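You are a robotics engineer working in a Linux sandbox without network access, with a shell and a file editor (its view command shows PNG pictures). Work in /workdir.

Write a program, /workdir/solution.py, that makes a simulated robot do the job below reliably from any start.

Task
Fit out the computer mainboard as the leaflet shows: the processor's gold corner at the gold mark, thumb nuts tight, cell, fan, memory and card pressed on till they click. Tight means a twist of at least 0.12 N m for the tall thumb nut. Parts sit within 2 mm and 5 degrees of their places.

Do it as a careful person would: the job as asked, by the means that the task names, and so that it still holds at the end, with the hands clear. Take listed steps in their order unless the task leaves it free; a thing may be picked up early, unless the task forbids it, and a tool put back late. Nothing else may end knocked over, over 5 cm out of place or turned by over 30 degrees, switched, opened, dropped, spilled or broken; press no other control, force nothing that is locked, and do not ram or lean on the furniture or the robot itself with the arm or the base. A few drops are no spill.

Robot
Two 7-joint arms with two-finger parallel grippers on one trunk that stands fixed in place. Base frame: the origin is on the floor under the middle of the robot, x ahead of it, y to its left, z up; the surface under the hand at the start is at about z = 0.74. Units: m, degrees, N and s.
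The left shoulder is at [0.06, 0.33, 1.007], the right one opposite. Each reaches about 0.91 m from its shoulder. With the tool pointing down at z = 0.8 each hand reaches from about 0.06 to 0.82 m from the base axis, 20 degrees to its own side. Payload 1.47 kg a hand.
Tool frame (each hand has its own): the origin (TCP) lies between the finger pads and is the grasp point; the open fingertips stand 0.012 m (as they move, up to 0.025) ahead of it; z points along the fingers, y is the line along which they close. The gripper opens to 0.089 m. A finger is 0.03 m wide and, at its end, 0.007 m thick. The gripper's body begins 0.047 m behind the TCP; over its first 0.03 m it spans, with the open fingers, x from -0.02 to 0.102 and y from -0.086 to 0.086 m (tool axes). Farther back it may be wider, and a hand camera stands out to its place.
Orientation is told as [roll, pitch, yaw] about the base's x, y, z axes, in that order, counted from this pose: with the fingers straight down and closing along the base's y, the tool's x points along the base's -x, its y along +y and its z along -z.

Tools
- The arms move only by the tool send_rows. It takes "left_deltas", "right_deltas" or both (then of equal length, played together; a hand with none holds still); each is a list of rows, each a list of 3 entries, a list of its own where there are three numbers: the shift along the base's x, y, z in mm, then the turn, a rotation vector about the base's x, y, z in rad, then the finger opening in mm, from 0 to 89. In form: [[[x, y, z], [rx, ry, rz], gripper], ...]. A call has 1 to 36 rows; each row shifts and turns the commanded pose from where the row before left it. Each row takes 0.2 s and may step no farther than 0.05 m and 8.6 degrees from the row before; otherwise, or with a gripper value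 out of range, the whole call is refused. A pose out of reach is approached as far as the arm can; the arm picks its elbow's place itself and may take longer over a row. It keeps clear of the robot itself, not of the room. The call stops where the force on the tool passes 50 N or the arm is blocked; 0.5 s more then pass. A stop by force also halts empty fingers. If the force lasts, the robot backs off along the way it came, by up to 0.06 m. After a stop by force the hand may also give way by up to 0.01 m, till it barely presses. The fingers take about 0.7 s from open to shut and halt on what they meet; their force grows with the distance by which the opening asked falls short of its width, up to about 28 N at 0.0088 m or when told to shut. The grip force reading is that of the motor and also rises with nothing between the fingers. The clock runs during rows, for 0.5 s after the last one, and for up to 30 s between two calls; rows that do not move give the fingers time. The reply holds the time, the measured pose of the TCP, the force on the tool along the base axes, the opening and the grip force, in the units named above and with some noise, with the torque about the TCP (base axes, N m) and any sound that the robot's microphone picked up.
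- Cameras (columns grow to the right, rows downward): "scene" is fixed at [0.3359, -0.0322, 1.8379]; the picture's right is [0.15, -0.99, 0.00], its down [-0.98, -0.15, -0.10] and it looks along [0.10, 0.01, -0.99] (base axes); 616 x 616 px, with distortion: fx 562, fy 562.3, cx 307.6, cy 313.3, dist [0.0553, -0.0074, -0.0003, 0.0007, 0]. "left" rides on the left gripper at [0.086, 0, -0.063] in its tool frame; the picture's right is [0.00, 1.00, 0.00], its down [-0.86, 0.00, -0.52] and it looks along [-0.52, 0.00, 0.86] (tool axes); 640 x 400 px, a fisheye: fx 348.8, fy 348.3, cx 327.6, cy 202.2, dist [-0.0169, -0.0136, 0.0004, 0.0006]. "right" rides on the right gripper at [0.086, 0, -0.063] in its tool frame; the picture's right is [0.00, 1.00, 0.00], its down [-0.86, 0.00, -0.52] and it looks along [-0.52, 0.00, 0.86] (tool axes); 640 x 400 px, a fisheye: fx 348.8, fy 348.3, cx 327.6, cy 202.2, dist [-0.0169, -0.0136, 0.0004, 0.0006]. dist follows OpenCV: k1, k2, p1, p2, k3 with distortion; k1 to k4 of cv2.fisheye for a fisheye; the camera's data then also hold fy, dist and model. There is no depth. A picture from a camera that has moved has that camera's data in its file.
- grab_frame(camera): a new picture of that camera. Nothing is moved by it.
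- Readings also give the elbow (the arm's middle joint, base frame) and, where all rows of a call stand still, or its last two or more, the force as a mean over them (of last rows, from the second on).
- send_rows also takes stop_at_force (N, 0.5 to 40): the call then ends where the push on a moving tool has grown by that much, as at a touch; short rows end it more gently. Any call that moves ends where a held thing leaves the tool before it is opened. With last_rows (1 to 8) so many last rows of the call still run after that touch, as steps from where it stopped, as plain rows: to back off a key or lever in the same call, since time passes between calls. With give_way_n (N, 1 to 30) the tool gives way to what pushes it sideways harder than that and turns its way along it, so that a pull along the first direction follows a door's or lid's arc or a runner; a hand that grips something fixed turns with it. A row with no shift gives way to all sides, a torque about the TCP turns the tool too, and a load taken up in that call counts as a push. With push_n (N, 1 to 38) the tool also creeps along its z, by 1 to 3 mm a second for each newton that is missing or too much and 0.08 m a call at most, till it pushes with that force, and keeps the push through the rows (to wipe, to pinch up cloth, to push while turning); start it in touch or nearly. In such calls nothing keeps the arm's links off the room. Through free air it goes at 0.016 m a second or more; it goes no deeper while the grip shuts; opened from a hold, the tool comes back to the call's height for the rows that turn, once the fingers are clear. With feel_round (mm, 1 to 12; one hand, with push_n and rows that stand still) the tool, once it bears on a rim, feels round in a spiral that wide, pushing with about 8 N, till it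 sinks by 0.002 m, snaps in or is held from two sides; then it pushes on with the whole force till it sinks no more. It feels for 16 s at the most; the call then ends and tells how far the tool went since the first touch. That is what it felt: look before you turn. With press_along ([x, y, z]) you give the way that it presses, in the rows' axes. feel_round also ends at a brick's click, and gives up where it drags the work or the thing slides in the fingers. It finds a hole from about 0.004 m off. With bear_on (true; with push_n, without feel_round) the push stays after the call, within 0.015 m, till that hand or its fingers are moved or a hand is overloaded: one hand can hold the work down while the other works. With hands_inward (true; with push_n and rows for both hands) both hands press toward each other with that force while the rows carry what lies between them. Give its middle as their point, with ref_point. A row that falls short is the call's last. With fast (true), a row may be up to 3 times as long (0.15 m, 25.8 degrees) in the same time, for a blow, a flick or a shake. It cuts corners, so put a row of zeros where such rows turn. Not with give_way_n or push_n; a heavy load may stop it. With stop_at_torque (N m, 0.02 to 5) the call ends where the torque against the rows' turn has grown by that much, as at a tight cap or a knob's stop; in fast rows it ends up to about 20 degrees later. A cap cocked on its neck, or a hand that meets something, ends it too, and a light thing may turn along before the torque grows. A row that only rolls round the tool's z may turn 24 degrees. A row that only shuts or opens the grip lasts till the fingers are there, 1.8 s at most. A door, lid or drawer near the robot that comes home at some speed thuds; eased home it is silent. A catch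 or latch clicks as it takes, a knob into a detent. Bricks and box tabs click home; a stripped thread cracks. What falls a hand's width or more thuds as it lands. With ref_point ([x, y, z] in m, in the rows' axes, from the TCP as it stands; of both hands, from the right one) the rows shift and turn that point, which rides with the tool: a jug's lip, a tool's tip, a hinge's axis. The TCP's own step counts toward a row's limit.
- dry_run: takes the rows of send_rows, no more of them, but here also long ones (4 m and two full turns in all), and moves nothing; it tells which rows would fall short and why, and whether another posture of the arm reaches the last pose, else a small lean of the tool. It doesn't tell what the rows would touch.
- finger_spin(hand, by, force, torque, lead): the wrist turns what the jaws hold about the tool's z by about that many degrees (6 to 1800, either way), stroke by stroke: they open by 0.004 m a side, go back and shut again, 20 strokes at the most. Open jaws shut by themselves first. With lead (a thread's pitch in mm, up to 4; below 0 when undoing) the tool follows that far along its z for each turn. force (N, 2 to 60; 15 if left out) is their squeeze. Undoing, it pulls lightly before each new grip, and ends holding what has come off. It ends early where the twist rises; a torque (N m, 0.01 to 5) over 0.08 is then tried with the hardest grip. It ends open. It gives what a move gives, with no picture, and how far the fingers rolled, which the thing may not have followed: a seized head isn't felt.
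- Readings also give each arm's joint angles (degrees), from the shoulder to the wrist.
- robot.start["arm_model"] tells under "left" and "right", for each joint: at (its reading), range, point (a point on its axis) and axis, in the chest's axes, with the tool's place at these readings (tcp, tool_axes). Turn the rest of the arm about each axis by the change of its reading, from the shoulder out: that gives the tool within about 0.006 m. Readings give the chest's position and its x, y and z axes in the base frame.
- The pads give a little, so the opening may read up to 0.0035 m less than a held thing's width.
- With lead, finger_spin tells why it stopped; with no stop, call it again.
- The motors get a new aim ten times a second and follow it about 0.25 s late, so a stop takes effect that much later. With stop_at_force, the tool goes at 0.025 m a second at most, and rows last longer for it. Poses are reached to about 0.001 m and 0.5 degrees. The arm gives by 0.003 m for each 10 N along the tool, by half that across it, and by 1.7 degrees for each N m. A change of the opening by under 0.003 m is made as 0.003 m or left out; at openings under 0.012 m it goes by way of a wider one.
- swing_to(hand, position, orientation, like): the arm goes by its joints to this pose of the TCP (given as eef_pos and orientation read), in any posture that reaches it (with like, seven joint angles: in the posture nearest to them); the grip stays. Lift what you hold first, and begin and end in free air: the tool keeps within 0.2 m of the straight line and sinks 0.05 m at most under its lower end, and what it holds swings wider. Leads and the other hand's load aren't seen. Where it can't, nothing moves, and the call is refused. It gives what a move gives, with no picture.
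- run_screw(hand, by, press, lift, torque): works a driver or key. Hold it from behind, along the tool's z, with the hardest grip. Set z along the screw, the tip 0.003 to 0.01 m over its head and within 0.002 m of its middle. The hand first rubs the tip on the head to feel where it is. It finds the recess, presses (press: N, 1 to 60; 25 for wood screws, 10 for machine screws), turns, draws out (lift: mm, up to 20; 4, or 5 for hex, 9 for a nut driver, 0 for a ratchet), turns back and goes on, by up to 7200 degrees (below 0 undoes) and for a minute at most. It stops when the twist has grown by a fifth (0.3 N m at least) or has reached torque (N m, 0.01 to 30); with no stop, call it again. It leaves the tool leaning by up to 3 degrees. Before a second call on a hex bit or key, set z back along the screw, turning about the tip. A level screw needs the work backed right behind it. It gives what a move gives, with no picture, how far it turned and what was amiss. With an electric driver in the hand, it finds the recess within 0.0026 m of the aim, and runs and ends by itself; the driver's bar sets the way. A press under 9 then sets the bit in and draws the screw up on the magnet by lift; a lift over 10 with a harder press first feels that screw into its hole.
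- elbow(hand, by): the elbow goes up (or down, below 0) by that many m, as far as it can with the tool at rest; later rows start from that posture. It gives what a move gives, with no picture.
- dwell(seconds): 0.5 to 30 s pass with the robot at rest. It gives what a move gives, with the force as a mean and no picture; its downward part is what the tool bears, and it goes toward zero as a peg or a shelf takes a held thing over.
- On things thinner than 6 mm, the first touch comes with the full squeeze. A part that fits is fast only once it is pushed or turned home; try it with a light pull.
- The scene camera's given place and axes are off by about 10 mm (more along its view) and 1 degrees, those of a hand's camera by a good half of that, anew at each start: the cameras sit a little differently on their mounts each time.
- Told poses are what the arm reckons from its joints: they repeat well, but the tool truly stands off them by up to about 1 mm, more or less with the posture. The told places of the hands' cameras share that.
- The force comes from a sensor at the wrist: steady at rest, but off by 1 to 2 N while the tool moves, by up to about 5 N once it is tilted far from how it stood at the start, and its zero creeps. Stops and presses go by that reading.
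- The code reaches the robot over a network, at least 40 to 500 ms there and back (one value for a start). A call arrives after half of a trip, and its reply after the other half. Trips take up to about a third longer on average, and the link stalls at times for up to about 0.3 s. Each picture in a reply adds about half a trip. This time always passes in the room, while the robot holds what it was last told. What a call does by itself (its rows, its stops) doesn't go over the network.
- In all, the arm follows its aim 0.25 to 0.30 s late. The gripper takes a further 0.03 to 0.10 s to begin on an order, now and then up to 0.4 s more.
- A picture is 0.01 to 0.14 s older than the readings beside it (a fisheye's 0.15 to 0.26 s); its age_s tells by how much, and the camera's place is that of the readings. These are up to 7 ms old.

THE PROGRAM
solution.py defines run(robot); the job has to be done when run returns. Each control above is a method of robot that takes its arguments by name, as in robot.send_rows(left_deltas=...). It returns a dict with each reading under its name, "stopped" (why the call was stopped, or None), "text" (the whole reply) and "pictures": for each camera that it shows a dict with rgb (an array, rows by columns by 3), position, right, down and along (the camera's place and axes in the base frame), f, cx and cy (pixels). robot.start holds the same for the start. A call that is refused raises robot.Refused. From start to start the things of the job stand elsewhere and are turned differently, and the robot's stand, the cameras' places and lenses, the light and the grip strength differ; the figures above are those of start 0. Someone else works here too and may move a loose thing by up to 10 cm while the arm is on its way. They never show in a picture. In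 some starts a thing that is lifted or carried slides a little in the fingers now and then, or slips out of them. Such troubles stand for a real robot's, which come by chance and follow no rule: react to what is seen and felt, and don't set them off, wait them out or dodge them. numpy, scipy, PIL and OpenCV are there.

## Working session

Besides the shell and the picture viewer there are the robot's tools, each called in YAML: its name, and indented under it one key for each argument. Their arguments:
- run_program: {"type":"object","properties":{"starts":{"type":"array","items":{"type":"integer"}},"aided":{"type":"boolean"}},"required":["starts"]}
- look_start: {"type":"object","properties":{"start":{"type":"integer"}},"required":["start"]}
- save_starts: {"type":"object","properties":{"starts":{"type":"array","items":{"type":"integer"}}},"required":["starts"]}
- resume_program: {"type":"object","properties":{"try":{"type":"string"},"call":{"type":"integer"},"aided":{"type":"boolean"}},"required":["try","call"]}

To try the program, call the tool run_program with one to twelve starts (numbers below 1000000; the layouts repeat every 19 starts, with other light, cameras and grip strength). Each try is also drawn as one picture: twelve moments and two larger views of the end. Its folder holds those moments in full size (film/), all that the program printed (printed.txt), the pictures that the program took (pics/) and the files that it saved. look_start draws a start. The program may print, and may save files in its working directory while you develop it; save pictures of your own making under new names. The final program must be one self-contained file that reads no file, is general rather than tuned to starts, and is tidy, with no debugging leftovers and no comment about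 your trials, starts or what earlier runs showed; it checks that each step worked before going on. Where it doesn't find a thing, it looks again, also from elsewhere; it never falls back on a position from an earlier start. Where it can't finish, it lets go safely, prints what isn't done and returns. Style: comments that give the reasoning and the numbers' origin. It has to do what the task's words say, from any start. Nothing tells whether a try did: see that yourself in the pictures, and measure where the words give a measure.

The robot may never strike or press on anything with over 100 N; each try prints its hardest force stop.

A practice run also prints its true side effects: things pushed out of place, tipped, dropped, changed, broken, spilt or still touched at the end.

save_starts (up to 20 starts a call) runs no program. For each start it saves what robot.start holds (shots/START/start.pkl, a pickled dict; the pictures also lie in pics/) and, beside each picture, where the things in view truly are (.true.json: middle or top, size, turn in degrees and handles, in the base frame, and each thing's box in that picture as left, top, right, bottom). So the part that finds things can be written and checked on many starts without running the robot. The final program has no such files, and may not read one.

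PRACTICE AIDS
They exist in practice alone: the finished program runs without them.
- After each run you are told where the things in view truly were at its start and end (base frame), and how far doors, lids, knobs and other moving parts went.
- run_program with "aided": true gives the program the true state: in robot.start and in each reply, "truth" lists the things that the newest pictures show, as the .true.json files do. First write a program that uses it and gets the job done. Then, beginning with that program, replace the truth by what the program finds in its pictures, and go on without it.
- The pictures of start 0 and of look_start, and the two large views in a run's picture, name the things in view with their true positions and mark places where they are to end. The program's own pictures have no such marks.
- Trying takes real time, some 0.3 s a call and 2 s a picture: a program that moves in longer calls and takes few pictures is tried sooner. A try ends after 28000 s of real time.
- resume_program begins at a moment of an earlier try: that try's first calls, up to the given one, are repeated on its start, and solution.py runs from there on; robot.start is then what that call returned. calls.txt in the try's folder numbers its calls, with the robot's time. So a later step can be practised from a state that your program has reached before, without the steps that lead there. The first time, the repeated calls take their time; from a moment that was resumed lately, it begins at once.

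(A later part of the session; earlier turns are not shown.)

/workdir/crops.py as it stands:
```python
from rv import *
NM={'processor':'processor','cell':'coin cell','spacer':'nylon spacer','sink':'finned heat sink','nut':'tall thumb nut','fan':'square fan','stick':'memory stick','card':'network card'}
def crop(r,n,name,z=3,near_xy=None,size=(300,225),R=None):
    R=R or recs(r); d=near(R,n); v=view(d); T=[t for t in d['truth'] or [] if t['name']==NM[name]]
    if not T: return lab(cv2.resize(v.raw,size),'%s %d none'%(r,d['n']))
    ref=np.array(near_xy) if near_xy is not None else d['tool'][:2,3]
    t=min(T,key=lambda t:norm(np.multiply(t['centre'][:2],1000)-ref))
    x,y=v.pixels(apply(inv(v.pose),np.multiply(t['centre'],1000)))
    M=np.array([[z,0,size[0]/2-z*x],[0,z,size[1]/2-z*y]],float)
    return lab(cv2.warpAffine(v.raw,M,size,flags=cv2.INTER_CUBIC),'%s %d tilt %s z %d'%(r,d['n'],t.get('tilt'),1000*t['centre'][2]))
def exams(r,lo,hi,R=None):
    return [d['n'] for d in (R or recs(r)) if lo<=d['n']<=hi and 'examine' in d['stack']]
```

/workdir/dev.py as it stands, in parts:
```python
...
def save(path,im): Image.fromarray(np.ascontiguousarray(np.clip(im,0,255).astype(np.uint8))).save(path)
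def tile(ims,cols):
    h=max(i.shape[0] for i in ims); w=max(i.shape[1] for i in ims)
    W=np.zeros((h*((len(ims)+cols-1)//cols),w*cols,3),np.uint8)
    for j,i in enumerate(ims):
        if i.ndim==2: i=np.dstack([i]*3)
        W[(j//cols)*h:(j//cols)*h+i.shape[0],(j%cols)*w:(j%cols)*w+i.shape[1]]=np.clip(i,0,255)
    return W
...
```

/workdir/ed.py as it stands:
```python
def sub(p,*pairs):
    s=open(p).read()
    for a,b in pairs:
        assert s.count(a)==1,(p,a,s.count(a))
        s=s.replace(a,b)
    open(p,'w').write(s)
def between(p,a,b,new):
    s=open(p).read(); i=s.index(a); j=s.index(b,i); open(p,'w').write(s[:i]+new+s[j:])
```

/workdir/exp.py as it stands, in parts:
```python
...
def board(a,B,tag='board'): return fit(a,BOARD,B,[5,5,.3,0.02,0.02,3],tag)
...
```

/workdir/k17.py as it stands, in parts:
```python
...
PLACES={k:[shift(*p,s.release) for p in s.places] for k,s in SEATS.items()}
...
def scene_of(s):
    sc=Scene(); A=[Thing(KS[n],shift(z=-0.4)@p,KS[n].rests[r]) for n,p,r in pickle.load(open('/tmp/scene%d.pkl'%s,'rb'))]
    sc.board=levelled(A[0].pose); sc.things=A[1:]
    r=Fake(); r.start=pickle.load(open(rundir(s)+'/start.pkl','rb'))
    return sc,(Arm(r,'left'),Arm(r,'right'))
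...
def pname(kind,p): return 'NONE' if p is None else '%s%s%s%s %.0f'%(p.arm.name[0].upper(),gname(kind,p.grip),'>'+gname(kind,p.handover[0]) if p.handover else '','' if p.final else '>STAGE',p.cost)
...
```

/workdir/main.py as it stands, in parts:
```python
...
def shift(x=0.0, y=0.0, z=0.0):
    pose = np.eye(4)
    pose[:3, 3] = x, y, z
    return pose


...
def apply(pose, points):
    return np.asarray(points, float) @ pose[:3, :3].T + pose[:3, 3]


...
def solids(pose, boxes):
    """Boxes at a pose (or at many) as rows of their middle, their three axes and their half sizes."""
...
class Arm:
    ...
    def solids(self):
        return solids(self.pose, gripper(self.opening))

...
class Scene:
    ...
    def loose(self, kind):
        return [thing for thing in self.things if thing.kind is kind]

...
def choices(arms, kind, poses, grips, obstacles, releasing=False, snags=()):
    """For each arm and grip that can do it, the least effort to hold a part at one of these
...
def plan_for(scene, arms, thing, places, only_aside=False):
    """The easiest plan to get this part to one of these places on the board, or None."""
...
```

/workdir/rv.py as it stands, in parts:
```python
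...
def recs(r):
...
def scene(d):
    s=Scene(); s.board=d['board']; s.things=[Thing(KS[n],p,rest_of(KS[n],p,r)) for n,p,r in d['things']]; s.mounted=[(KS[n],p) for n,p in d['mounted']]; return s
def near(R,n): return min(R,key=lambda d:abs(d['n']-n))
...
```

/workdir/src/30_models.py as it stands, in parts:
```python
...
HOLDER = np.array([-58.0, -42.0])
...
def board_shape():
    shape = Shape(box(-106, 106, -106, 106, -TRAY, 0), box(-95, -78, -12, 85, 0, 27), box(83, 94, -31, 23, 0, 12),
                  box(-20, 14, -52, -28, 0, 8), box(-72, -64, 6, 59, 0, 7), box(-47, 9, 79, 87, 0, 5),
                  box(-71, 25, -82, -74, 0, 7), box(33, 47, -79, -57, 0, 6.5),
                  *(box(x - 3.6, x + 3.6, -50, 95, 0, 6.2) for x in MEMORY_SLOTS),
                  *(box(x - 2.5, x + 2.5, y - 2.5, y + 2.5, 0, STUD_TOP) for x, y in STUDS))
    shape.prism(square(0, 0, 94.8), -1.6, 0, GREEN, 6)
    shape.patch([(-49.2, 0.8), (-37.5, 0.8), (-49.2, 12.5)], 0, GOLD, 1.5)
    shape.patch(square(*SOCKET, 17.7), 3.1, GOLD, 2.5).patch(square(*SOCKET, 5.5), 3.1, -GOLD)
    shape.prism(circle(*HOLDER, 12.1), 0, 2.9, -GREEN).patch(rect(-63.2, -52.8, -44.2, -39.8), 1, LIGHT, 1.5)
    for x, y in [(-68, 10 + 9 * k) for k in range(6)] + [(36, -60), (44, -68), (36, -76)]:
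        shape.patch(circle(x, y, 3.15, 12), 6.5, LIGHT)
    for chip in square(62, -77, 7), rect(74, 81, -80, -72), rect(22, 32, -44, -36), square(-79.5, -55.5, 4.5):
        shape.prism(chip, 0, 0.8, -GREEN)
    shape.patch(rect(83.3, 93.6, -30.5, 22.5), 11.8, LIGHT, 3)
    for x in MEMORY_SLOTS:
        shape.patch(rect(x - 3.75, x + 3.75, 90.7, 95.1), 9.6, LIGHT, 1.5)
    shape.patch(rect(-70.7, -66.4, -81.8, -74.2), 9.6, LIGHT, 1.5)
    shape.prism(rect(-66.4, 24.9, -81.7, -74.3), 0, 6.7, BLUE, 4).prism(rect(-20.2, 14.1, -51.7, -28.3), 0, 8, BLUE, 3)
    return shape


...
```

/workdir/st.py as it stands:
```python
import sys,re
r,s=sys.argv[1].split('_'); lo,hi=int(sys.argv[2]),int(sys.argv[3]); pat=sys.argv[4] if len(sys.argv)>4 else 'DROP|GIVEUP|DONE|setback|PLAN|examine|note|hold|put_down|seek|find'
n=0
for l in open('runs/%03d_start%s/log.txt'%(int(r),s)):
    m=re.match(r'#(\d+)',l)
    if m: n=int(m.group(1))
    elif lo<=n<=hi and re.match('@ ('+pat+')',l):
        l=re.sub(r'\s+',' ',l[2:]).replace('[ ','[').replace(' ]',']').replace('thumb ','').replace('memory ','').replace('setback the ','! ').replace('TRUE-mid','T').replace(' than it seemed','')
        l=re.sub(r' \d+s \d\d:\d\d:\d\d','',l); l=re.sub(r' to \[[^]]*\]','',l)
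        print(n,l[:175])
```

```bash
cd /workdir; python sm.py 25; python st.py 25_109 0 9999
```

```text
== 025_start97 
  #103 DROP processor at [-60.2 14.7 56.6] SLIP#105 stage +processor 
  #195 DROP cell at [-87.4 -44.8 53. ] SLIP#197 noholdx9 #447 GIVEUP(the cell could not be fitted)
   
  #470 DROP spacer at [-35.5 -43.1 52.9] SLIP#472 +spacer 
  #519 DROP spacer at [-223.8 -124. 38.1] SLIP#521 +spacer 
  END left: {'spacer': 2, 'heat sink': 1, 'thumb nut': 4, 'fan': 1, 'memory stick': 2, 'card': 1} calls 554 1231 s wall, 197 s cpu 272 MB
== 025_start109 
  #103 DROP processor at [-105.1 4.8 55.7] SLIP#105 +processor 
  #163 DROP cell at [-159. -34.4 52.9] SLIP#165 SLIP#197 +cell 
  #268 DROP spacer at [-21.6 -34.9 51.5] SLIP#270 +spacer 
  #316 DROP spacer at [-66.9 125.5 40.7] SLIP#318 +spacer 
  END left: {'spacer': 2, 'heat sink': 1, 'thumb nut': 4, 'fan': 1, 'memory stick': 2, 'card': 1} calls 354 866 s wall, 88 s cpu 260 MB
== 025_start111 
  #103 DROP processor at [-82.5 7.7 64.4] SLIP#105 #275 GIVEUP(he processor could not be fitted)
   
  #299 DROP cell at [-289.9 -95.2 56.3] SLIP#301 oth +cell 
  #369 DROP spacer at [-183.8 -6.6 39.9] SLIP#371 +spacer 
  #417 DROP spacer at [ 9.9 84.7 50. ] SLIP#419 +spacer 
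  END left: {'spacer': 2, 'heat sink': 1, 'thumb nut': 4, 'fan': 1, 'memory stick': 2, 'card': 1} calls 457 1105 s wall, 196 s cpu 273 MB
== 025_start113 
  #103 DROP processor at [-105.9 -10.6 59.8] SLIP#105 stage +processor 
  #216 DROP cell at [-58.7 -42.3 52.6] SLIP#218 +cell 
  #285 DROP spacer at [ -42.3 -100.3 39.9] SLIP#287 gone +spacer 
  #354 DROP spacer at [-135.2 -20.9 51.8] SLIP#356 +spacer 
  END left: {'spacer': 2, 'heat sink': 1, 'thumb nut': 4, 'fan': 1, 'memory stick': 2, 'card': 1} calls 392 876 s wall, 74 s cpu 283 MB
79 note True leaflet [796.4 112.1 740.2] yaw 0.7 tilt 60.1 share 0.78 ev 55 rest 0 
79 note True peg mat [628.4 359.6 739.8] yaw -90.1 tilt 0.2 share 0.67 ev 182 rest 0 
79 note True clip mat [662.3 -121.9 740.1] yaw 97.7 tilt 0.2 share 0.76 ev 94 rest 0 
79 note True stick [658. -88.6 746.8] yaw -81.9 tilt 5.8 share 0.57 ev 164 rest 0 T [-0.4 0.2 -2.4] tilt 3 yaw -82.0 
79 note True stick [652.8 -47.7 746.6] yaw -82.7 tilt 0.6 share 0.58 ev 132 rest 0 T [0.4 -0.2 -2.3] tilt 3 yaw -82.0 
79 note True card [706.5 -144.1 746.] yaw -175.9 tilt 90.9 share 0.63 ev 214 rest 0 T [0.2 -0.5 -1.5] tilt 90 yaw -176.0 
79 note True fan [425.8 -236.9 739.9] yaw 29.2 tilt 0.0 share 0.94 ev 179 rest 0 T [0.2 -0.1 -0.4] tilt 0 yaw 29.0 
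79 note True heat sink [487.1 -94.5 740.] yaw 38.3 tilt 0.2 share 0.83 ev 383 rest 0 T [-0.1 -0.6 -0.5] tilt 0 yaw -142.0 
79 note True processor [560.1 304.8 751.3] yaw -90.2 tilt 0.0 share 0.87 ev 264 rest 0 T [-0.1 0.2 -0.5] tilt 0 yaw -90.0 
79 note True nut [723.8 237.2 745.6] yaw 122.9 tilt 77.8 share 0.73 ev 94 rest 0 T [0.1 0.7 -0.4] tilt 76 yaw -61.0 
79 note True nut [642.6 430.1 747.4] yaw -29.2 tilt 87.1 share 0.58 ev 42 rest 0 T [2. 1.1 3.4] tilt 83 yaw 128.0 
79 note True nut [658.8 328.4 747.3] yaw 27.2 tilt 81.5 share 0.54 ev 45 rest 0 T [-0.3 -0.1 1.4] tilt 83 yaw -149.0 
79 note True nut [820.3 392.7 747.4] yaw 122.6 tilt 88.6 share 0.55 ev 32 rest 0 T [0.3 3.4 -1.] tilt 83 yaw 46.0 
79 note True cell [560.2 389.8 750.9] yaw -0.0 tilt 0.0 share 1.00 ev 40 rest 0 T [-0.2 0.2 0.5] tilt 0 yaw -90.0 
79 note True spacer [448.1 241.2 740.] yaw 0.4 tilt 0.0 share 0.97 ev 108 rest 0 T [-0.1 -0.2 0.] tilt 0 yaw 55.0 
79 note True spacer [469.9 359.9 740.] yaw 0.3 tilt 0.0 share 0.96 ev 99 rest 0 T [0.1 0.1 -0.] tilt 0 yaw -104.0 
79 note True spacer [758.8 238.7 739.9] yaw 0.7 tilt 0.0 share 0.95 ev 98 rest 0 T [0.2 0.3 0.1] tilt 0 yaw 147.0 
79 note True spacer [472.1 410.3 740.] yaw -0.3 tilt 0.0 share 0.96 ev 70 rest 0 T [-0.1 -0.3 0.] tilt 0 yaw -44.0 
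90 PLAN processor [560.1 304.8 753.5] left g0(F w30 c0.0) cost 1.0 
95 examine processor [560.2 304.6 750.9] yaw -89.9 tilt 0.1 share 0.87 ev 197 rest 0 T [-0.2 0.4 -0.1] tilt 0 yaw -90.0 moved [0.1 -0.2 -0.4] 1s 
99 hold True 30.0 of 30.2 [-0. 0. -0.2] 
103 DROP processor at [-105.1 4.8 55.7] 
105 ! processor has slipped out of the fingers 
105 seek processor [622.7 173. 814.2] 
114 note True processor [585.9 265. 743.8] yaw -39.0 tilt 0.0 share 0.83 ev 277 rest 3B T [0.1 0. -0.] tilt 0 yaw -39.0 
114 find_on_board processor True 16s 
114 PLAN processor [585.9 265. 746.] left g0(F w30 c0.0) cost 2.3 
119 examine processor [585.8 264.7 744.] yaw -39.0 tilt 0.0 share 0.82 ev 455 rest 3B T [0.2 0.3 -0.2] tilt 0 yaw -39.0 moved [-0.2 -0.3 0.2] 1s 
123 hold True 30.0 of 30.2 [-1.1 0. -0.3] 
141 DONE processor 
150 PLAN cell [560.2 389.8 752.5] left g0(F w20 c0.0) cost 1.3 
155 examine cell [560.2 389.5 751.] yaw -0.0 tilt 0.0 share 1.00 ev 32 rest 0 T [-0.2 0.5 0.4] tilt 0 yaw -90.0 moved [0. -0.3 0.2] 0s 
159 hold True 19.9 of 20.0 [-0.8 0. -0.6] 
163 DROP cell at [-159. -34.4 52.9] 
165 ! cell has slipped out of the fingers 
165 seek cell [569.1 226.5 810.3] 
174 note True cell [576. 278.6 747.2] yaw -0.0 tilt 180.0 share 1.00 ev 48 rest 5B T [0. 0.4 0.4] tilt 180 yaw 74.0 
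174 find_on_board cell True 4s 
174 PLAN cell [576. 278.6 745.6] left g18(O w20 c0.0) > g10(S w20 c4.0) STAGE cost 11.1 
179 examine cell [576. 278.7 747.] yaw -0.0 tilt 180.0 share 1.00 ev 80 rest 5B T [-0. 0.3 0.6] tilt 180 yaw 74.0 moved [0.1 0.1 -0.1] 1s 
183 hold True 19.9 of 20.0 [-0. 0. -0.4] 
196 hold True 19.6 of 20.0 [-0.8 0. -0.1] 
197 ! cell has slipped out of the fingers 
199 seek cell [420.4 5. 900.9] 
209 note True cell [350.4 -84.1 740.9] yaw -0.1 tilt 6.5 share 0.99 ev 22 rest 1 T [-0.5 -1.1 -0.5] tilt 0 yaw 85.0 
209 PLAN cell [350.5 -83.9 742.5] left g0(F w20 c0.0) cost 5.2 
216 examine cell [350.2 -84.8 740.7] yaw 0.3 tilt 6.0 share 0.77 ev 36 rest 1 T [-0.2 -0.3 -0.3] tilt 0 yaw 85.0 moved [-0.3 -0.8 -0.1] 1s 
221 hold True 19.2 of 20.0 [-1. 0. 0.6] 
247 DONE cell 
256 PLAN spacer [448.1 241.2 746.] left g0(F w12 c0.0) cost 0.3 
261 examine spacer [448.2 241. 740.1] yaw 1.3 tilt 0.0 share 0.87 ev 60 rest 0 T [-0.2 0. -0.1] tilt 0 yaw 55.0 moved [0.1 -0.2 0.1] 0s 
265 hold True 11.2 of 12.0 [0.5 0. -0.4] 
268 DROP spacer at [-21.6 -34.9 51.5] 
270 ! spacer has slipped out of the fingers 
270 seek spacer [590.2 97. 814.2] 
279 note True spacer [571.8 126. 764.3] yaw 0.0 tilt 1.1 share 0.92 ev 100 rest 3B T [0.3 0.9 -0.3] tilt 0 yaw 14.0 
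279 find_on_board spacer True 12s 
279 PLAN spacer [469.9 359.9 746.] left g0(F w12 c0.0) cost 0.3 
284 examine spacer [470.2 359.8 740.1] yaw -0.5 tilt 0.0 share 0.94 ev 68 rest 0 T [-0.2 0.2 -0.1] tilt 0 yaw -104.0 moved [0.2 -0.1 0.1] 0s 
288 hold True 11.5 of 12.0 [-0.2 0. -0.7] 
304 DONE spacer 
304 PLAN spacer [758.8 238.7 745.9] left g0(F w12 c0.0) cost 0.5 
309 examine spacer [758.8 238.6 739.9] yaw 0.7 tilt 0.0 share 0.89 ev 63 rest 0 T [0.2 0.4 0.1] tilt 0 yaw 147.0 moved [-0. -0.2 -0.] 0s 
313 hold True 12.0 of 12.0 [0.7 0. -0.7] 
316 DROP spacer at [-66.9 125.5 40.7] 
318 ! spacer has slipped out of the fingers 
318 seek spacer [706.6 138.2 802.3] 
327 note True spacer [725.2 143.7 746.] yaw -141.6 tilt 90.0 share 0.64 ev 34 rest 4B T [0.7 1. 0.] tilt 90 yaw -42.0 
327 find_on_board spacer True 3s 
327 PLAN spacer [472.1 410.3 746.] left g0(F w12 c0.0) cost 0.5 
332 examine spacer [472.3 410. 740.1] yaw -0.5 tilt 0.0 share 0.91 ev 64 rest 0 T [-0.3 -0. -0.1] tilt 0 yaw -44.0 moved [0.1 -0.3 0.2] 0s 
336 hold True 11.5 of 12.0 [-0.1 0. -0.6] 
352 DONE spacer 
```

```bash
cd /workdir && python st.py 25_111 100 280 | cut -c1-150 | head -24; echo; python st.py 25_97 195 330 | cut -c1-150| head -30; echo; python st.py 25_113 103 200 | cut -c1-150; ./lg 25_109 | awk '/^#18[6-9]|^#19[0-9]/{p=1} /^#200/{exit} p' | cut -c1-200
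```

```text
103 DROP processor at [-82.5 7.7 64.4] 
105 ! processor has slipped out of the fingers 
105 seek processor [624.7 52. 822.6] 
114 note True processor [621.4 63.9 761.4] yaw -86.6 tilt 16.2 share 0.66 ev 180 rest 3B T [-0.4 -0.3 -0.5] tilt 16 yaw -87.0 
114 find_on_board processor True 8s 
114 PLAN NUDGE processor [621.4 63.9 761.4] yaw -86.6 tilt 16.2 share 0.66 ev 180 rest 3B T [-0.4 -0.3 -0.5] tilt 16 yaw -87.0 2s 
121 examine processor [621.3 63.7 761.8] yaw -86.7 tilt 15.4 share 0.60 ev 228 rest 3B T [-0.4 -0.1 -0.9] tilt 16 yaw -87.0 moved [-0.1 -0.2 0.4] 2s 
121 PLAN NUDGE processor [621.3 63.7 761.8] yaw -86.7 tilt 15.4 share 0.60 ev 228 rest 3B T [-0.4 -0.1 -0.9] tilt 16 yaw -87.0 2s 
125 seek processor [621.4 63.1 763.9] 
136 note True processor [621.4 63.9 761.4] yaw -86.5 tilt 15.8 share 0.65 ev 176 rest 3B T [-0.4 -0.3 -0.5] tilt 16 yaw -87.0 
136 find_on_board processor True 8s 
136 PLAN NUDGE processor [621.4 63.9 761.4] yaw -86.5 tilt 15.8 share 0.65 ev 176 rest 3B T [-0.4 -0.3 -0.5] tilt 16 yaw -87.0 2s 
143 examine processor [621.2 63.6 761.8] yaw -86.7 tilt 15.4 share 0.62 ev 267 rest 3B T [-0.3 -0. -0.9] tilt 16 yaw -87.0 moved [-0.1 -0.3 0.4] 2s 
143 PLAN NUDGE processor [621.2 63.6 761.8] yaw -86.7 tilt 15.4 share 0.62 ev 267 rest 3B T [-0.3 -0. -0.9] tilt 16 yaw -87.0 2s 
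147 seek processor [621.3 63. 763.9] 
158 note True processor [621.5 64. 761.5] yaw -86.8 tilt 16.1 share 0.66 ev 184 rest 3B T [-0.5 -0.4 -0.6] tilt 16 yaw -87.0 
158 find_on_board processor True 9s 
158 PLAN NUDGE processor [621.5 64. 761.5] yaw -86.8 tilt 16.1 share 0.66 ev 184 rest 3B T [-0.5 -0.4 -0.6] tilt 16 yaw -87.0 1s 
165 examine processor [621.3 63.7 761.7] yaw -87.0 tilt 15.5 share 0.60 ev 237 rest 3B T [-0.4 -0.1 -0.8] tilt 16 yaw -87.0 moved [-0.2 -0.3 0.3] 1s 
165 PLAN NUDGE processor [621.3 63.7 761.7] yaw -87.0 tilt 15.5 share 0.60 ev 237 rest 3B T [-0.4 -0.1 -0.8] tilt 16 yaw -87.0 1s 
169 seek processor [621.4 63.1 763.8] 
180 note True processor [621.4 64. 761.3] yaw -86.7 tilt 15.8 share 0.66 ev 185 rest 3B T [-0.4 -0.4 -0.4] tilt 16 yaw -87.0 
180 find_on_board processor True 7s 
180 PLAN NUDGE processor [621.4 64. 761.3] yaw -86.7 tilt 15.8 share 0.66 ev 185 rest 3B T [-0.4 -0.4 -0.4] tilt 16 yaw -87.0 1s 

195 DROP cell at [-87.4 -44.8 53.] 
197 ! cell has slipped out of the fingers 
197 seek cell [647.2 76.9 811.1] 
206 note True cell [646.2 112.2 756.3] yaw 0.0 tilt 0.0 share 0.95 ev 45 rest 4B T [-0.2 -0.2 0.1] tilt 0 yaw -164.0 
206 find_on_board cell True 20s 
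206 PLAN cell [646.2 112.2 757.9] left g0(F w20 c0.0) cost 5.0 
211 examine cell [646.4 112.2 756.3] yaw 0.0 tilt 0.0 share 0.97 ev 77 rest 4B T [-0.4 -0.2 0.1] tilt 0 yaw -164.0 moved [0.2 -0. -0.] 1s 
216 hold False 10.5 of 20.0 
218 ! fingers did not get hold of the cell 
218 seek cell [646.4 112.2 757.9] 
227 note True cell [646.2 112.3 756.3] yaw 0.0 tilt 0.0 share 0.98 ev 47 rest 4B T [-0.2 0.7 0.1] tilt 0 yaw -164.0 
227 find_on_board cell True 3s 
227 PLAN cell [646.2 112.3 757.9] left g0(F w20 c0.0) cost 5.0 
232 examine cell [646.4 112.5 756.3] yaw -0.0 tilt 0.0 share 0.97 ev 77 rest 4B T [-0.4 0.5 0.1] tilt 0 yaw -164.0 moved [0.2 0.2 0.] 1s 
237 hold False 10.5 of 20.0 
239 ! fingers did not get hold of the cell 
239 seek cell [646.4 112.5 757.9] 
248 note True cell [646.4 112.4 756.3] yaw 0.0 tilt 0.0 share 0.97 ev 46 rest 4B T [-0.4 0.6 0.1] tilt 0 yaw -164.0 
248 find_on_board cell True 3s 
248 PLAN cell [646.4 112.4 757.9] left g0(F w20 c0.0) cost 5.6 
253 examine cell [646.3 112.5 756.3] yaw -0.0 tilt 0.0 share 0.98 ev 78 rest 4B T [-0.3 0.5 0.1] tilt 0 yaw -164.0 moved [-0.1 0.1 -0.] 1s 
258 hold False 10.5 of 20.0 
260 ! fingers did not get hold of the cell 
260 seek cell [646.3 112.5 757.9] 
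269 note True cell [646.2 112.2 756.3] yaw -0.0 tilt 0.0 share 0.97 ev 46 rest 4B T [-0.2 0.8 0.1] tilt 0 yaw -164.0 
269 find_on_board cell True 3s 
269 PLAN NUDGE cell [646.2 112.2 756.3] yaw -0.0 tilt 0.0 share 0.97 ev 46 rest 4B T [-0.2 0.8 0.1] tilt 0 yaw -164.0 2s 
276 examine cell [646.2 112.4 756.3] yaw -0.0 tilt 0.0 share 0.95 ev 75 rest 4B T [-0.2 0.6 0.1] tilt 0 yaw -164.0 moved [0. 0.1 -0.] 1s 
276 PLAN NUDGE cell [646.2 112.4 756.3] yaw -0.0 tilt 0.0 share 0.95 ev 75 rest 4B T [-0.2 0.6 0.1] tilt 0 yaw -164.0 3s 
281 seek cell [646.2 112.4 757.9] 

103 DROP processor at [-105.9 -10.6 59.8] 
105 ! processor has slipped out of the fingers 
105 seek processor [654.5 125.9 818.3] 
114 note True processor [639. 197.6 747.1] yaw 95.6 tilt 173.1 share 0.92 ev 269 rest 4B T [0. 0.1 -0.9] tilt 172 yaw 95.0 
114 find_on_board processor True 10s 
114 PLAN processor [639. 197.9 744.9] left g94(O w38 c1.3) > g64(S w38 c0.0) STAGE cost 10.0 
119 examine processor [639.1 197.7 746.9] yaw 95.6 tilt 171.9 share 0.93 ev 455 rest 4B T [-0.1 -0. -0.7] tilt 172 yaw 95.0 moved [0.2 0.2 -0.2] 1s 
123 hold True 37.4 of 37.5 [0.5 0. 0.3] 
137 hold True 37.4 of 37.5 [-0.4 0. -1.] 
144 put_down 
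155 seek processor [440. 0.2 746.2] 
165 note True processor [440.1 0.5 740.] yaw 45.6 tilt 0.0 share 0.88 ev 204 rest 1 T [-0.1 0.5 -0.2] tilt 0 yaw 45.0 
165 PLAN processor [440.1 0.5 742.2] left g0(F w30 c0.0) cost 2.3 
172 examine processor [440. 0.6 739.7] yaw 45.6 tilt 0.0 share 0.86 ev 394 rest 1 T [-0. 0.4 0.1] tilt 0 yaw 45.0 moved [-0.1 0.1 -0.3] 1s 
176 hold True 30.0 of 30.2 [0.2 0. 0.1] 
194 DONE processor 
#186 L swing -> [420.2,24.6,905.6] [78.0,1.4,179.8] F [-1.1,-1.9,-0.2] T [0.05,-0.02,0.15] o19.9 23.3 
#187 L 3 [-0. 0. -0.] g10.0 -> [420.2,24.7,905.4] [77.9,1.4,179.7] F [-1.3,-1.9,-0.3] T [0.04,-0.02,0.17] o19.9 22.3 
@ load1 [-0.7 -0. -0.2] [-0. 0.2 0.] 3/16 foot [110.3 -179. 144.1] yaw 91.9 tilt 102.1 TRUE-mid [0.5 2.1 0.8] tilt 109 yaw 157.0
#189 R swing -> [419.1,-103.3,912.0] [-6.9,-78.1,96.7] F [0.9,-0.1,0.2] T [-0.01,0.04,0.13] o19.9 0.1 
#190 R 3 [0. -0. -0.] g32.0 -> [419.1,-103.3,912.0] [-7.2,-78.1,97.0] F [1.3,0.1,0.2] T [-0.02,0.06,0.18] o31.9 0.2 
#191 R 4 [0.3 48.9 -10.3] g32.0 -> [419.2,-54.3,900.9] [-7.2,-78.1,97.0] F [1.0,-0.7,0.4] T [-0.02,0.05,0.14] o31.9 0.0 
@ load2 [0.8 0. -3.2] [0. 0.2 -0.] 7/16 foot [107.1 -178.3 144.8] yaw 92.1 tilt 102.1 TRUE-mid [-0.3 -1. 0.1] tilt 109 yaw 157.0
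#194 R 3 [1.3 12.7 -0.9] g32.0 -> [420.9,-41.6,900.8] [-5.4,-77.8,95.4] F [0.7,-0.5,0.3] T [-0.01,0.05,0.09] o31.9 0.1 
#195 R 16 [-0.3 19.6 -5.] g32.0 {'F': 5} -> [420.5,-22.1,894.9] [-7.4,-78.1,97.4] F [0.8,-0.3,0.2] T [0.0,0.05,0.12] o31.9 0.0 
#196 R 3 [0 0 0] g10.0 -> [420.5,-22.1,895.0] [-7.6,-78.1,97.6] F [0.8,-0.2,0.1] T [0.01,0.05,0.2] o19.6 23.1 
@ hold True 19.6 of 20.0 [-0.8 0. -0.1]
@ release [107.1 -178.2 144.8] yaw 92.1 tilt 102.1
#197 L 3 [0 0 0] g32.0 -> [420.2,24.6,905.4] [77.9,1.4,179.7] F [-1.2,-1.8,-0.2] T [0.04,-0.03,0.16] o31.6 0.0 ['heard: thud','stopped in row 1 (right hand): the held thing left the tool'] 
@ setback the cell has slipped out of the fingers
@ PRINT the cell has slipped out of the fingers; trying again
#198 L 7 [-0. 58.7 12.6] g32.0 -> [419.7,83.1,917.8] [77.9,1.4,179.7] F [-1.0,-2.0,-0.2] T [0.06,-0.03,0.14] o31.6 0.1 
#199 R 6 [-0.1 -58.5 11.8] g10.0 -> [420.4,-80.4,907.1] [-7.4,-78.1,97.4] F [1.2,0.0,0.2] T [-0.01,0.07,0.18] o10.0 0.0 
@ seek cell [420.4 5. 900.9]
```

```bash
cd /workdir && ./lg 25_111 | awk '/^#12[1-2]/{p=1} /^#12[6]/{exit} p' | cut -c1-220;  ./lg 25_97 | awk '/^#21[2]/{p=1} /^#21[7]/{exit} p' | cut -c1-220; ./lg 25_97 | awk '/^#27[7]/{p=1} /^#282/{exit} p' | cut -c1-220; python st.py 25_97 281 447 'note|PLAN|hold' | cut -c1-110; python - <<'E'
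from crops import *
ims=[]
for r,ns,k in ('25_111',(119,121),'processor'),('25_97',(209,211),'cell'):
    R=recs(r)
    for n in ns:
        ims.append(crop(r,n,k,2.5,None,(400,330),R))
    d=near(R,n); t=[t for t in scene(d).things if t.kind.name==k][0]; print(apply(inv(d['board']),t.middle))
save('v/a.png',tile(ims,4))
E
```

```text
#122 R swing -> [576.9,50.8,836.8] [-0.1,-0.3,-15.0] F [0.0,0.2,-0.1] T [-0.03,-0.01,-0.01] o40.0 0.0 
#123 R 3 [0. -0. 0.] g40.0 -> [576.8,50.8,836.8] [-0.1,-0.3,-15.0] F [0.1,0.1,-0.2] T [-0.01,0.0,-0.01] o40.0 0.1 
#124 R 25 [-0.2 -0. -45.4] g40.0 {'F': 4} -> [576.6,50.8,796.9] [0.3,0.1,-15.0] F [-0.8,-0.5,0.7] T [0.04,-0.04,0.01] o40.0 0.0 ['stopped in row 22 (right hand): FORCE'] 
#125 R 8 [0. -0. 45.] g40.0 -> [577.2,51.2,842.0] [0.3,0.1,-15.0] F [0.3,-0.2,0.2] T [0.02,0.02,-0.01] o40.0 0.0 
@ seek processor [621.4 63.1 763.9]
#212 L 3 [0.6 0.2 -10.1] g32.0 -> [646.4,112.4,817.2] [0.4,-0.1,165.0] F [0.1,0.3,0.1] T [-0.08,0.02,0.0] o32.4 0.0 
#213 L 11 [0. -0.2 -26.8] g32.0 {'F': 5} -> [646.8,112.4,790.1] [0.0,-0.2,165.0] F [-0.3,0.2,0.3] T [-0.05,-0.03,-0.02] o32.4 0.1 
#214 L 15 [-0.4 -0.2 -7.7] g32.0 {'F': 3} -> [646.5,112.3,784.7] [-0.2,0.2,165.0] F [0.0,0.0,0.5] T [-0.02,0.04,-0.02] o32.4 0.1 ['stopped in row 14 (left hand): FORCE'] 
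#215 L 3 [0. 0. 0.5] g32.0 -> [646.5,112.3,784.7] [-0.2,0.2,165.0] F [0.1,0.2,0.2] T [-0.05,0.04,-0.02] o32.4 0.0 
#216 L 3 [0 0 0] g10.0 -> [646.6,112.3,784.8] [-0.2,0.3,165.0] F [0.2,0.1,0.4] T [-0.04,0.01,-0.01] o10.5 0.0 
@ hold False 10.5 of 20.0 
@ release 
#277 R swing -> [598.7,83.8,815.1] [0.0,0.0,-89.8] F [-0.1,-0.4,0.5] T [0.05,-0.02,0.0] o87.9 0.0 
#278 R 3 [-0.1 -0. 0.] g88.0 -> [598.7,83.8,815.1] [0.0,0.0,-89.8] F [0.0,-0.3,0.6] T [0.04,0.0,0.0] o87.9 0.1 
#279 R 25 [0. 0.6 -45.2] g88.0 {'F': 4} -> [598.9,84.7,771.2] [0.2,0.0,-90.4] F [-0.3,-0.7,3.0] T [0.05,-0.1,-0.02] o87.9 0.6 
#280 R 24 [-0.2 31.7 -1.3] g88.0 {'F': 5} -> [599.2,93.5,771.1] [0.3,0.0,-90.2] F [-0.3,-0.3,2.9] T [0.06,-0.1,0.0] o88.5 1.6 ['stopped in row 9 (right hand): FORCE'] 
#281 R 8 [0. -0. 45.] g88.0 -> [598.9,92.5,813.6] [0.0,-0.1,-90.2] F [0.1,-0.3,0.6] T [0.04,0.02,0.01] o87.9 0.1 
@ seek cell [646.2 112.4 757.9]
292 note True cell [646.2 112.3 756.3] yaw -0.0 tilt 0.0 share 0.97 ev 46 rest 4B T [-0.2 0.7 0.1] tilt 0 yaw 
292 PLAN cell [646.2 112.3 757.9] left g0(F w20 c0.0) cost 8.0 
302 hold False 10.5 of 20.0 
313 note True cell [646.3 112.5 756.3] yaw 0.0 tilt 0.0 share 0.97 ev 46 rest 4B T [-0.3 0.5 0.1] tilt 0 yaw -
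313 PLAN cell [646.3 112.5 757.9] left g0(F w20 c0.0) cost 8.0 
323 hold False 10.5 of 20.0 
334 note True cell [646. 112.6 756.3] yaw -0.0 tilt 0.0 share 0.96 ev 46 rest 4B T [-0. 0.4 0.1] tilt 0 yaw -1
334 PLAN cell [646. 112.6 757.9] left g0(F w20 c0.0) cost 8.6 
344 hold False 10.5 of 20.0 
355 note True cell [646.1 113. 756.3] yaw -0.0 tilt 0.0 share 0.97 ev 46 rest 4B T [-0.1 0. 0.1] tilt 0 yaw -1
355 PLAN NUDGE cell [646.1 113. 756.3] yaw -0.0 tilt 0.0 share 0.97 ev 46 rest 4B T [-0.1 0. 0.1] tilt 0 yaw -
360 PLAN NUDGE cell [646.2 112.9 756.3] yaw -0.0 tilt 0.0 share 0.95 ev 59 rest 4B T [-0.2 0.1 0.1] tilt 0 yaw
373 note True cell [646.2 113. 756.3] yaw 0.0 tilt 0.0 share 0.95 ev 45 rest 4B T [-0.2 0. 0.1] tilt 0 yaw -16
373 PLAN cell [646.2 113. 757.9] left g0(F w20 c0.0) cost 8.3 
382 hold False 9.9 of 20.0 
393 note True cell [653.8 110.9 756.3] yaw -0.0 tilt 0.0 share 0.97 ev 46 rest 4B T [0.2 0.1 0.1] tilt 0 yaw -
393 PLAN cell [653.8 110.9 757.9] left g0(F w20 c0.0) cost 6.7 
403 hold False 9.9 of 20.0 
414 note True cell [653.9 111. 756.3] yaw -0.0 tilt 0.0 share 0.96 ev 45 rest 4B T [0.1 -0. 0.1] tilt 0 yaw -1
414 PLAN cell [653.9 111. 757.9] left g0(F w20 c0.0) cost 9.7 
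424 hold False 9.9 of 20.0 
435 note True cell [653.9 111.2 756.3] yaw -0.0 tilt 0.0 share 0.98 ev 46 rest 4B T [0.1 -0.2 0.1] tilt 0 yaw 
435 PLAN NUDGE cell [653.9 111.2 756.3] yaw -0.0 tilt 0.0 share 0.98 ev 46 rest 4B T [0.1 -0.2 0.1] tilt 0 yaw
442 PLAN NUDGE cell [653.8 111.1 756.3] yaw -0.0 tilt 0.0 share 0.97 ev 77 rest 4B T [0.2 -0.1 0.1] tilt 0 yaw
[-57.21  19.26   7.12]
[-83.3  -46.17   1.31]
```

View /workdir/v/a.png

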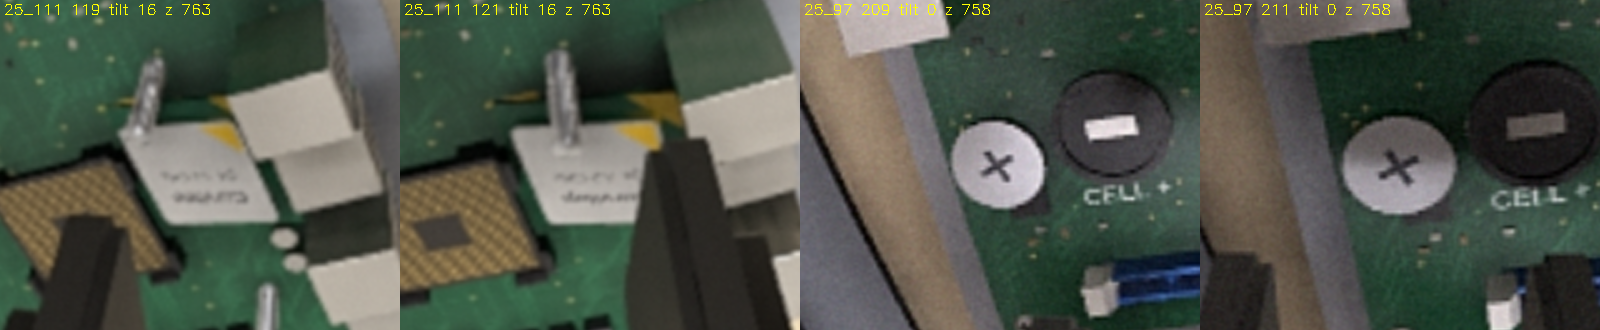

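```bash
cd /workdir && python - <<'E'
from ed import *
sub('src/30_models.py',
("box(-71, 25, -82, -74, 0, 7), box(33, 47, -79, -57, 0, 6.5),\n",
 "box(-71, 25, -82, -74, 0, 7), box(33, 47, -79, -57, 0, 6.5), box(-38, 2, 12, 52, 0, 2.9),\n"
 "                  *(box(x - 2, x + 2, -49, -35, 0, 2.4) for x in (-68, -48)),\n"
 "                  *(box(-66, -50, y - 3, y + 3, 0, 2.4) for y in (-51, -33)),\n"))
E
echo '{"p":0}' > inject.json; python - <<'E'
from k17 import *
for s in (1,5,9,13):
    sc,arms=scene_of(s); o=[]
    for kind in (PROCESSOR,CELL,SPACER,SINK):
        t=sc.loose(kind)[0]; p=plan_for(sc,arms,t,np.array(PLACES[kind])); o.append(pname(kind,p))
        if kind is CELL: o.append(len(choices([p.arm],CELL,[sc.board@shift(*HOLDER,1)],FINGERTIPS,sc.solids())))
    print(s,o)
E
```

```text
1 ['LF30^0 3', 'LF20^0 12', 3, 'LF12^0 0', 'RF55^0 0']
5 ['LF30^0 3', 'LF20^0 11', 3, 'LF12^0 0', 'RF55^0 0']
9 ['LF30^0 3', 'LF20^0 12', 3, 'LF12^0 0', 'LF55^0 0']
13 ['LF30^0 3', 'LF20^0 10', 3, 'LF12^0 0', 'RF55^0 0']
```

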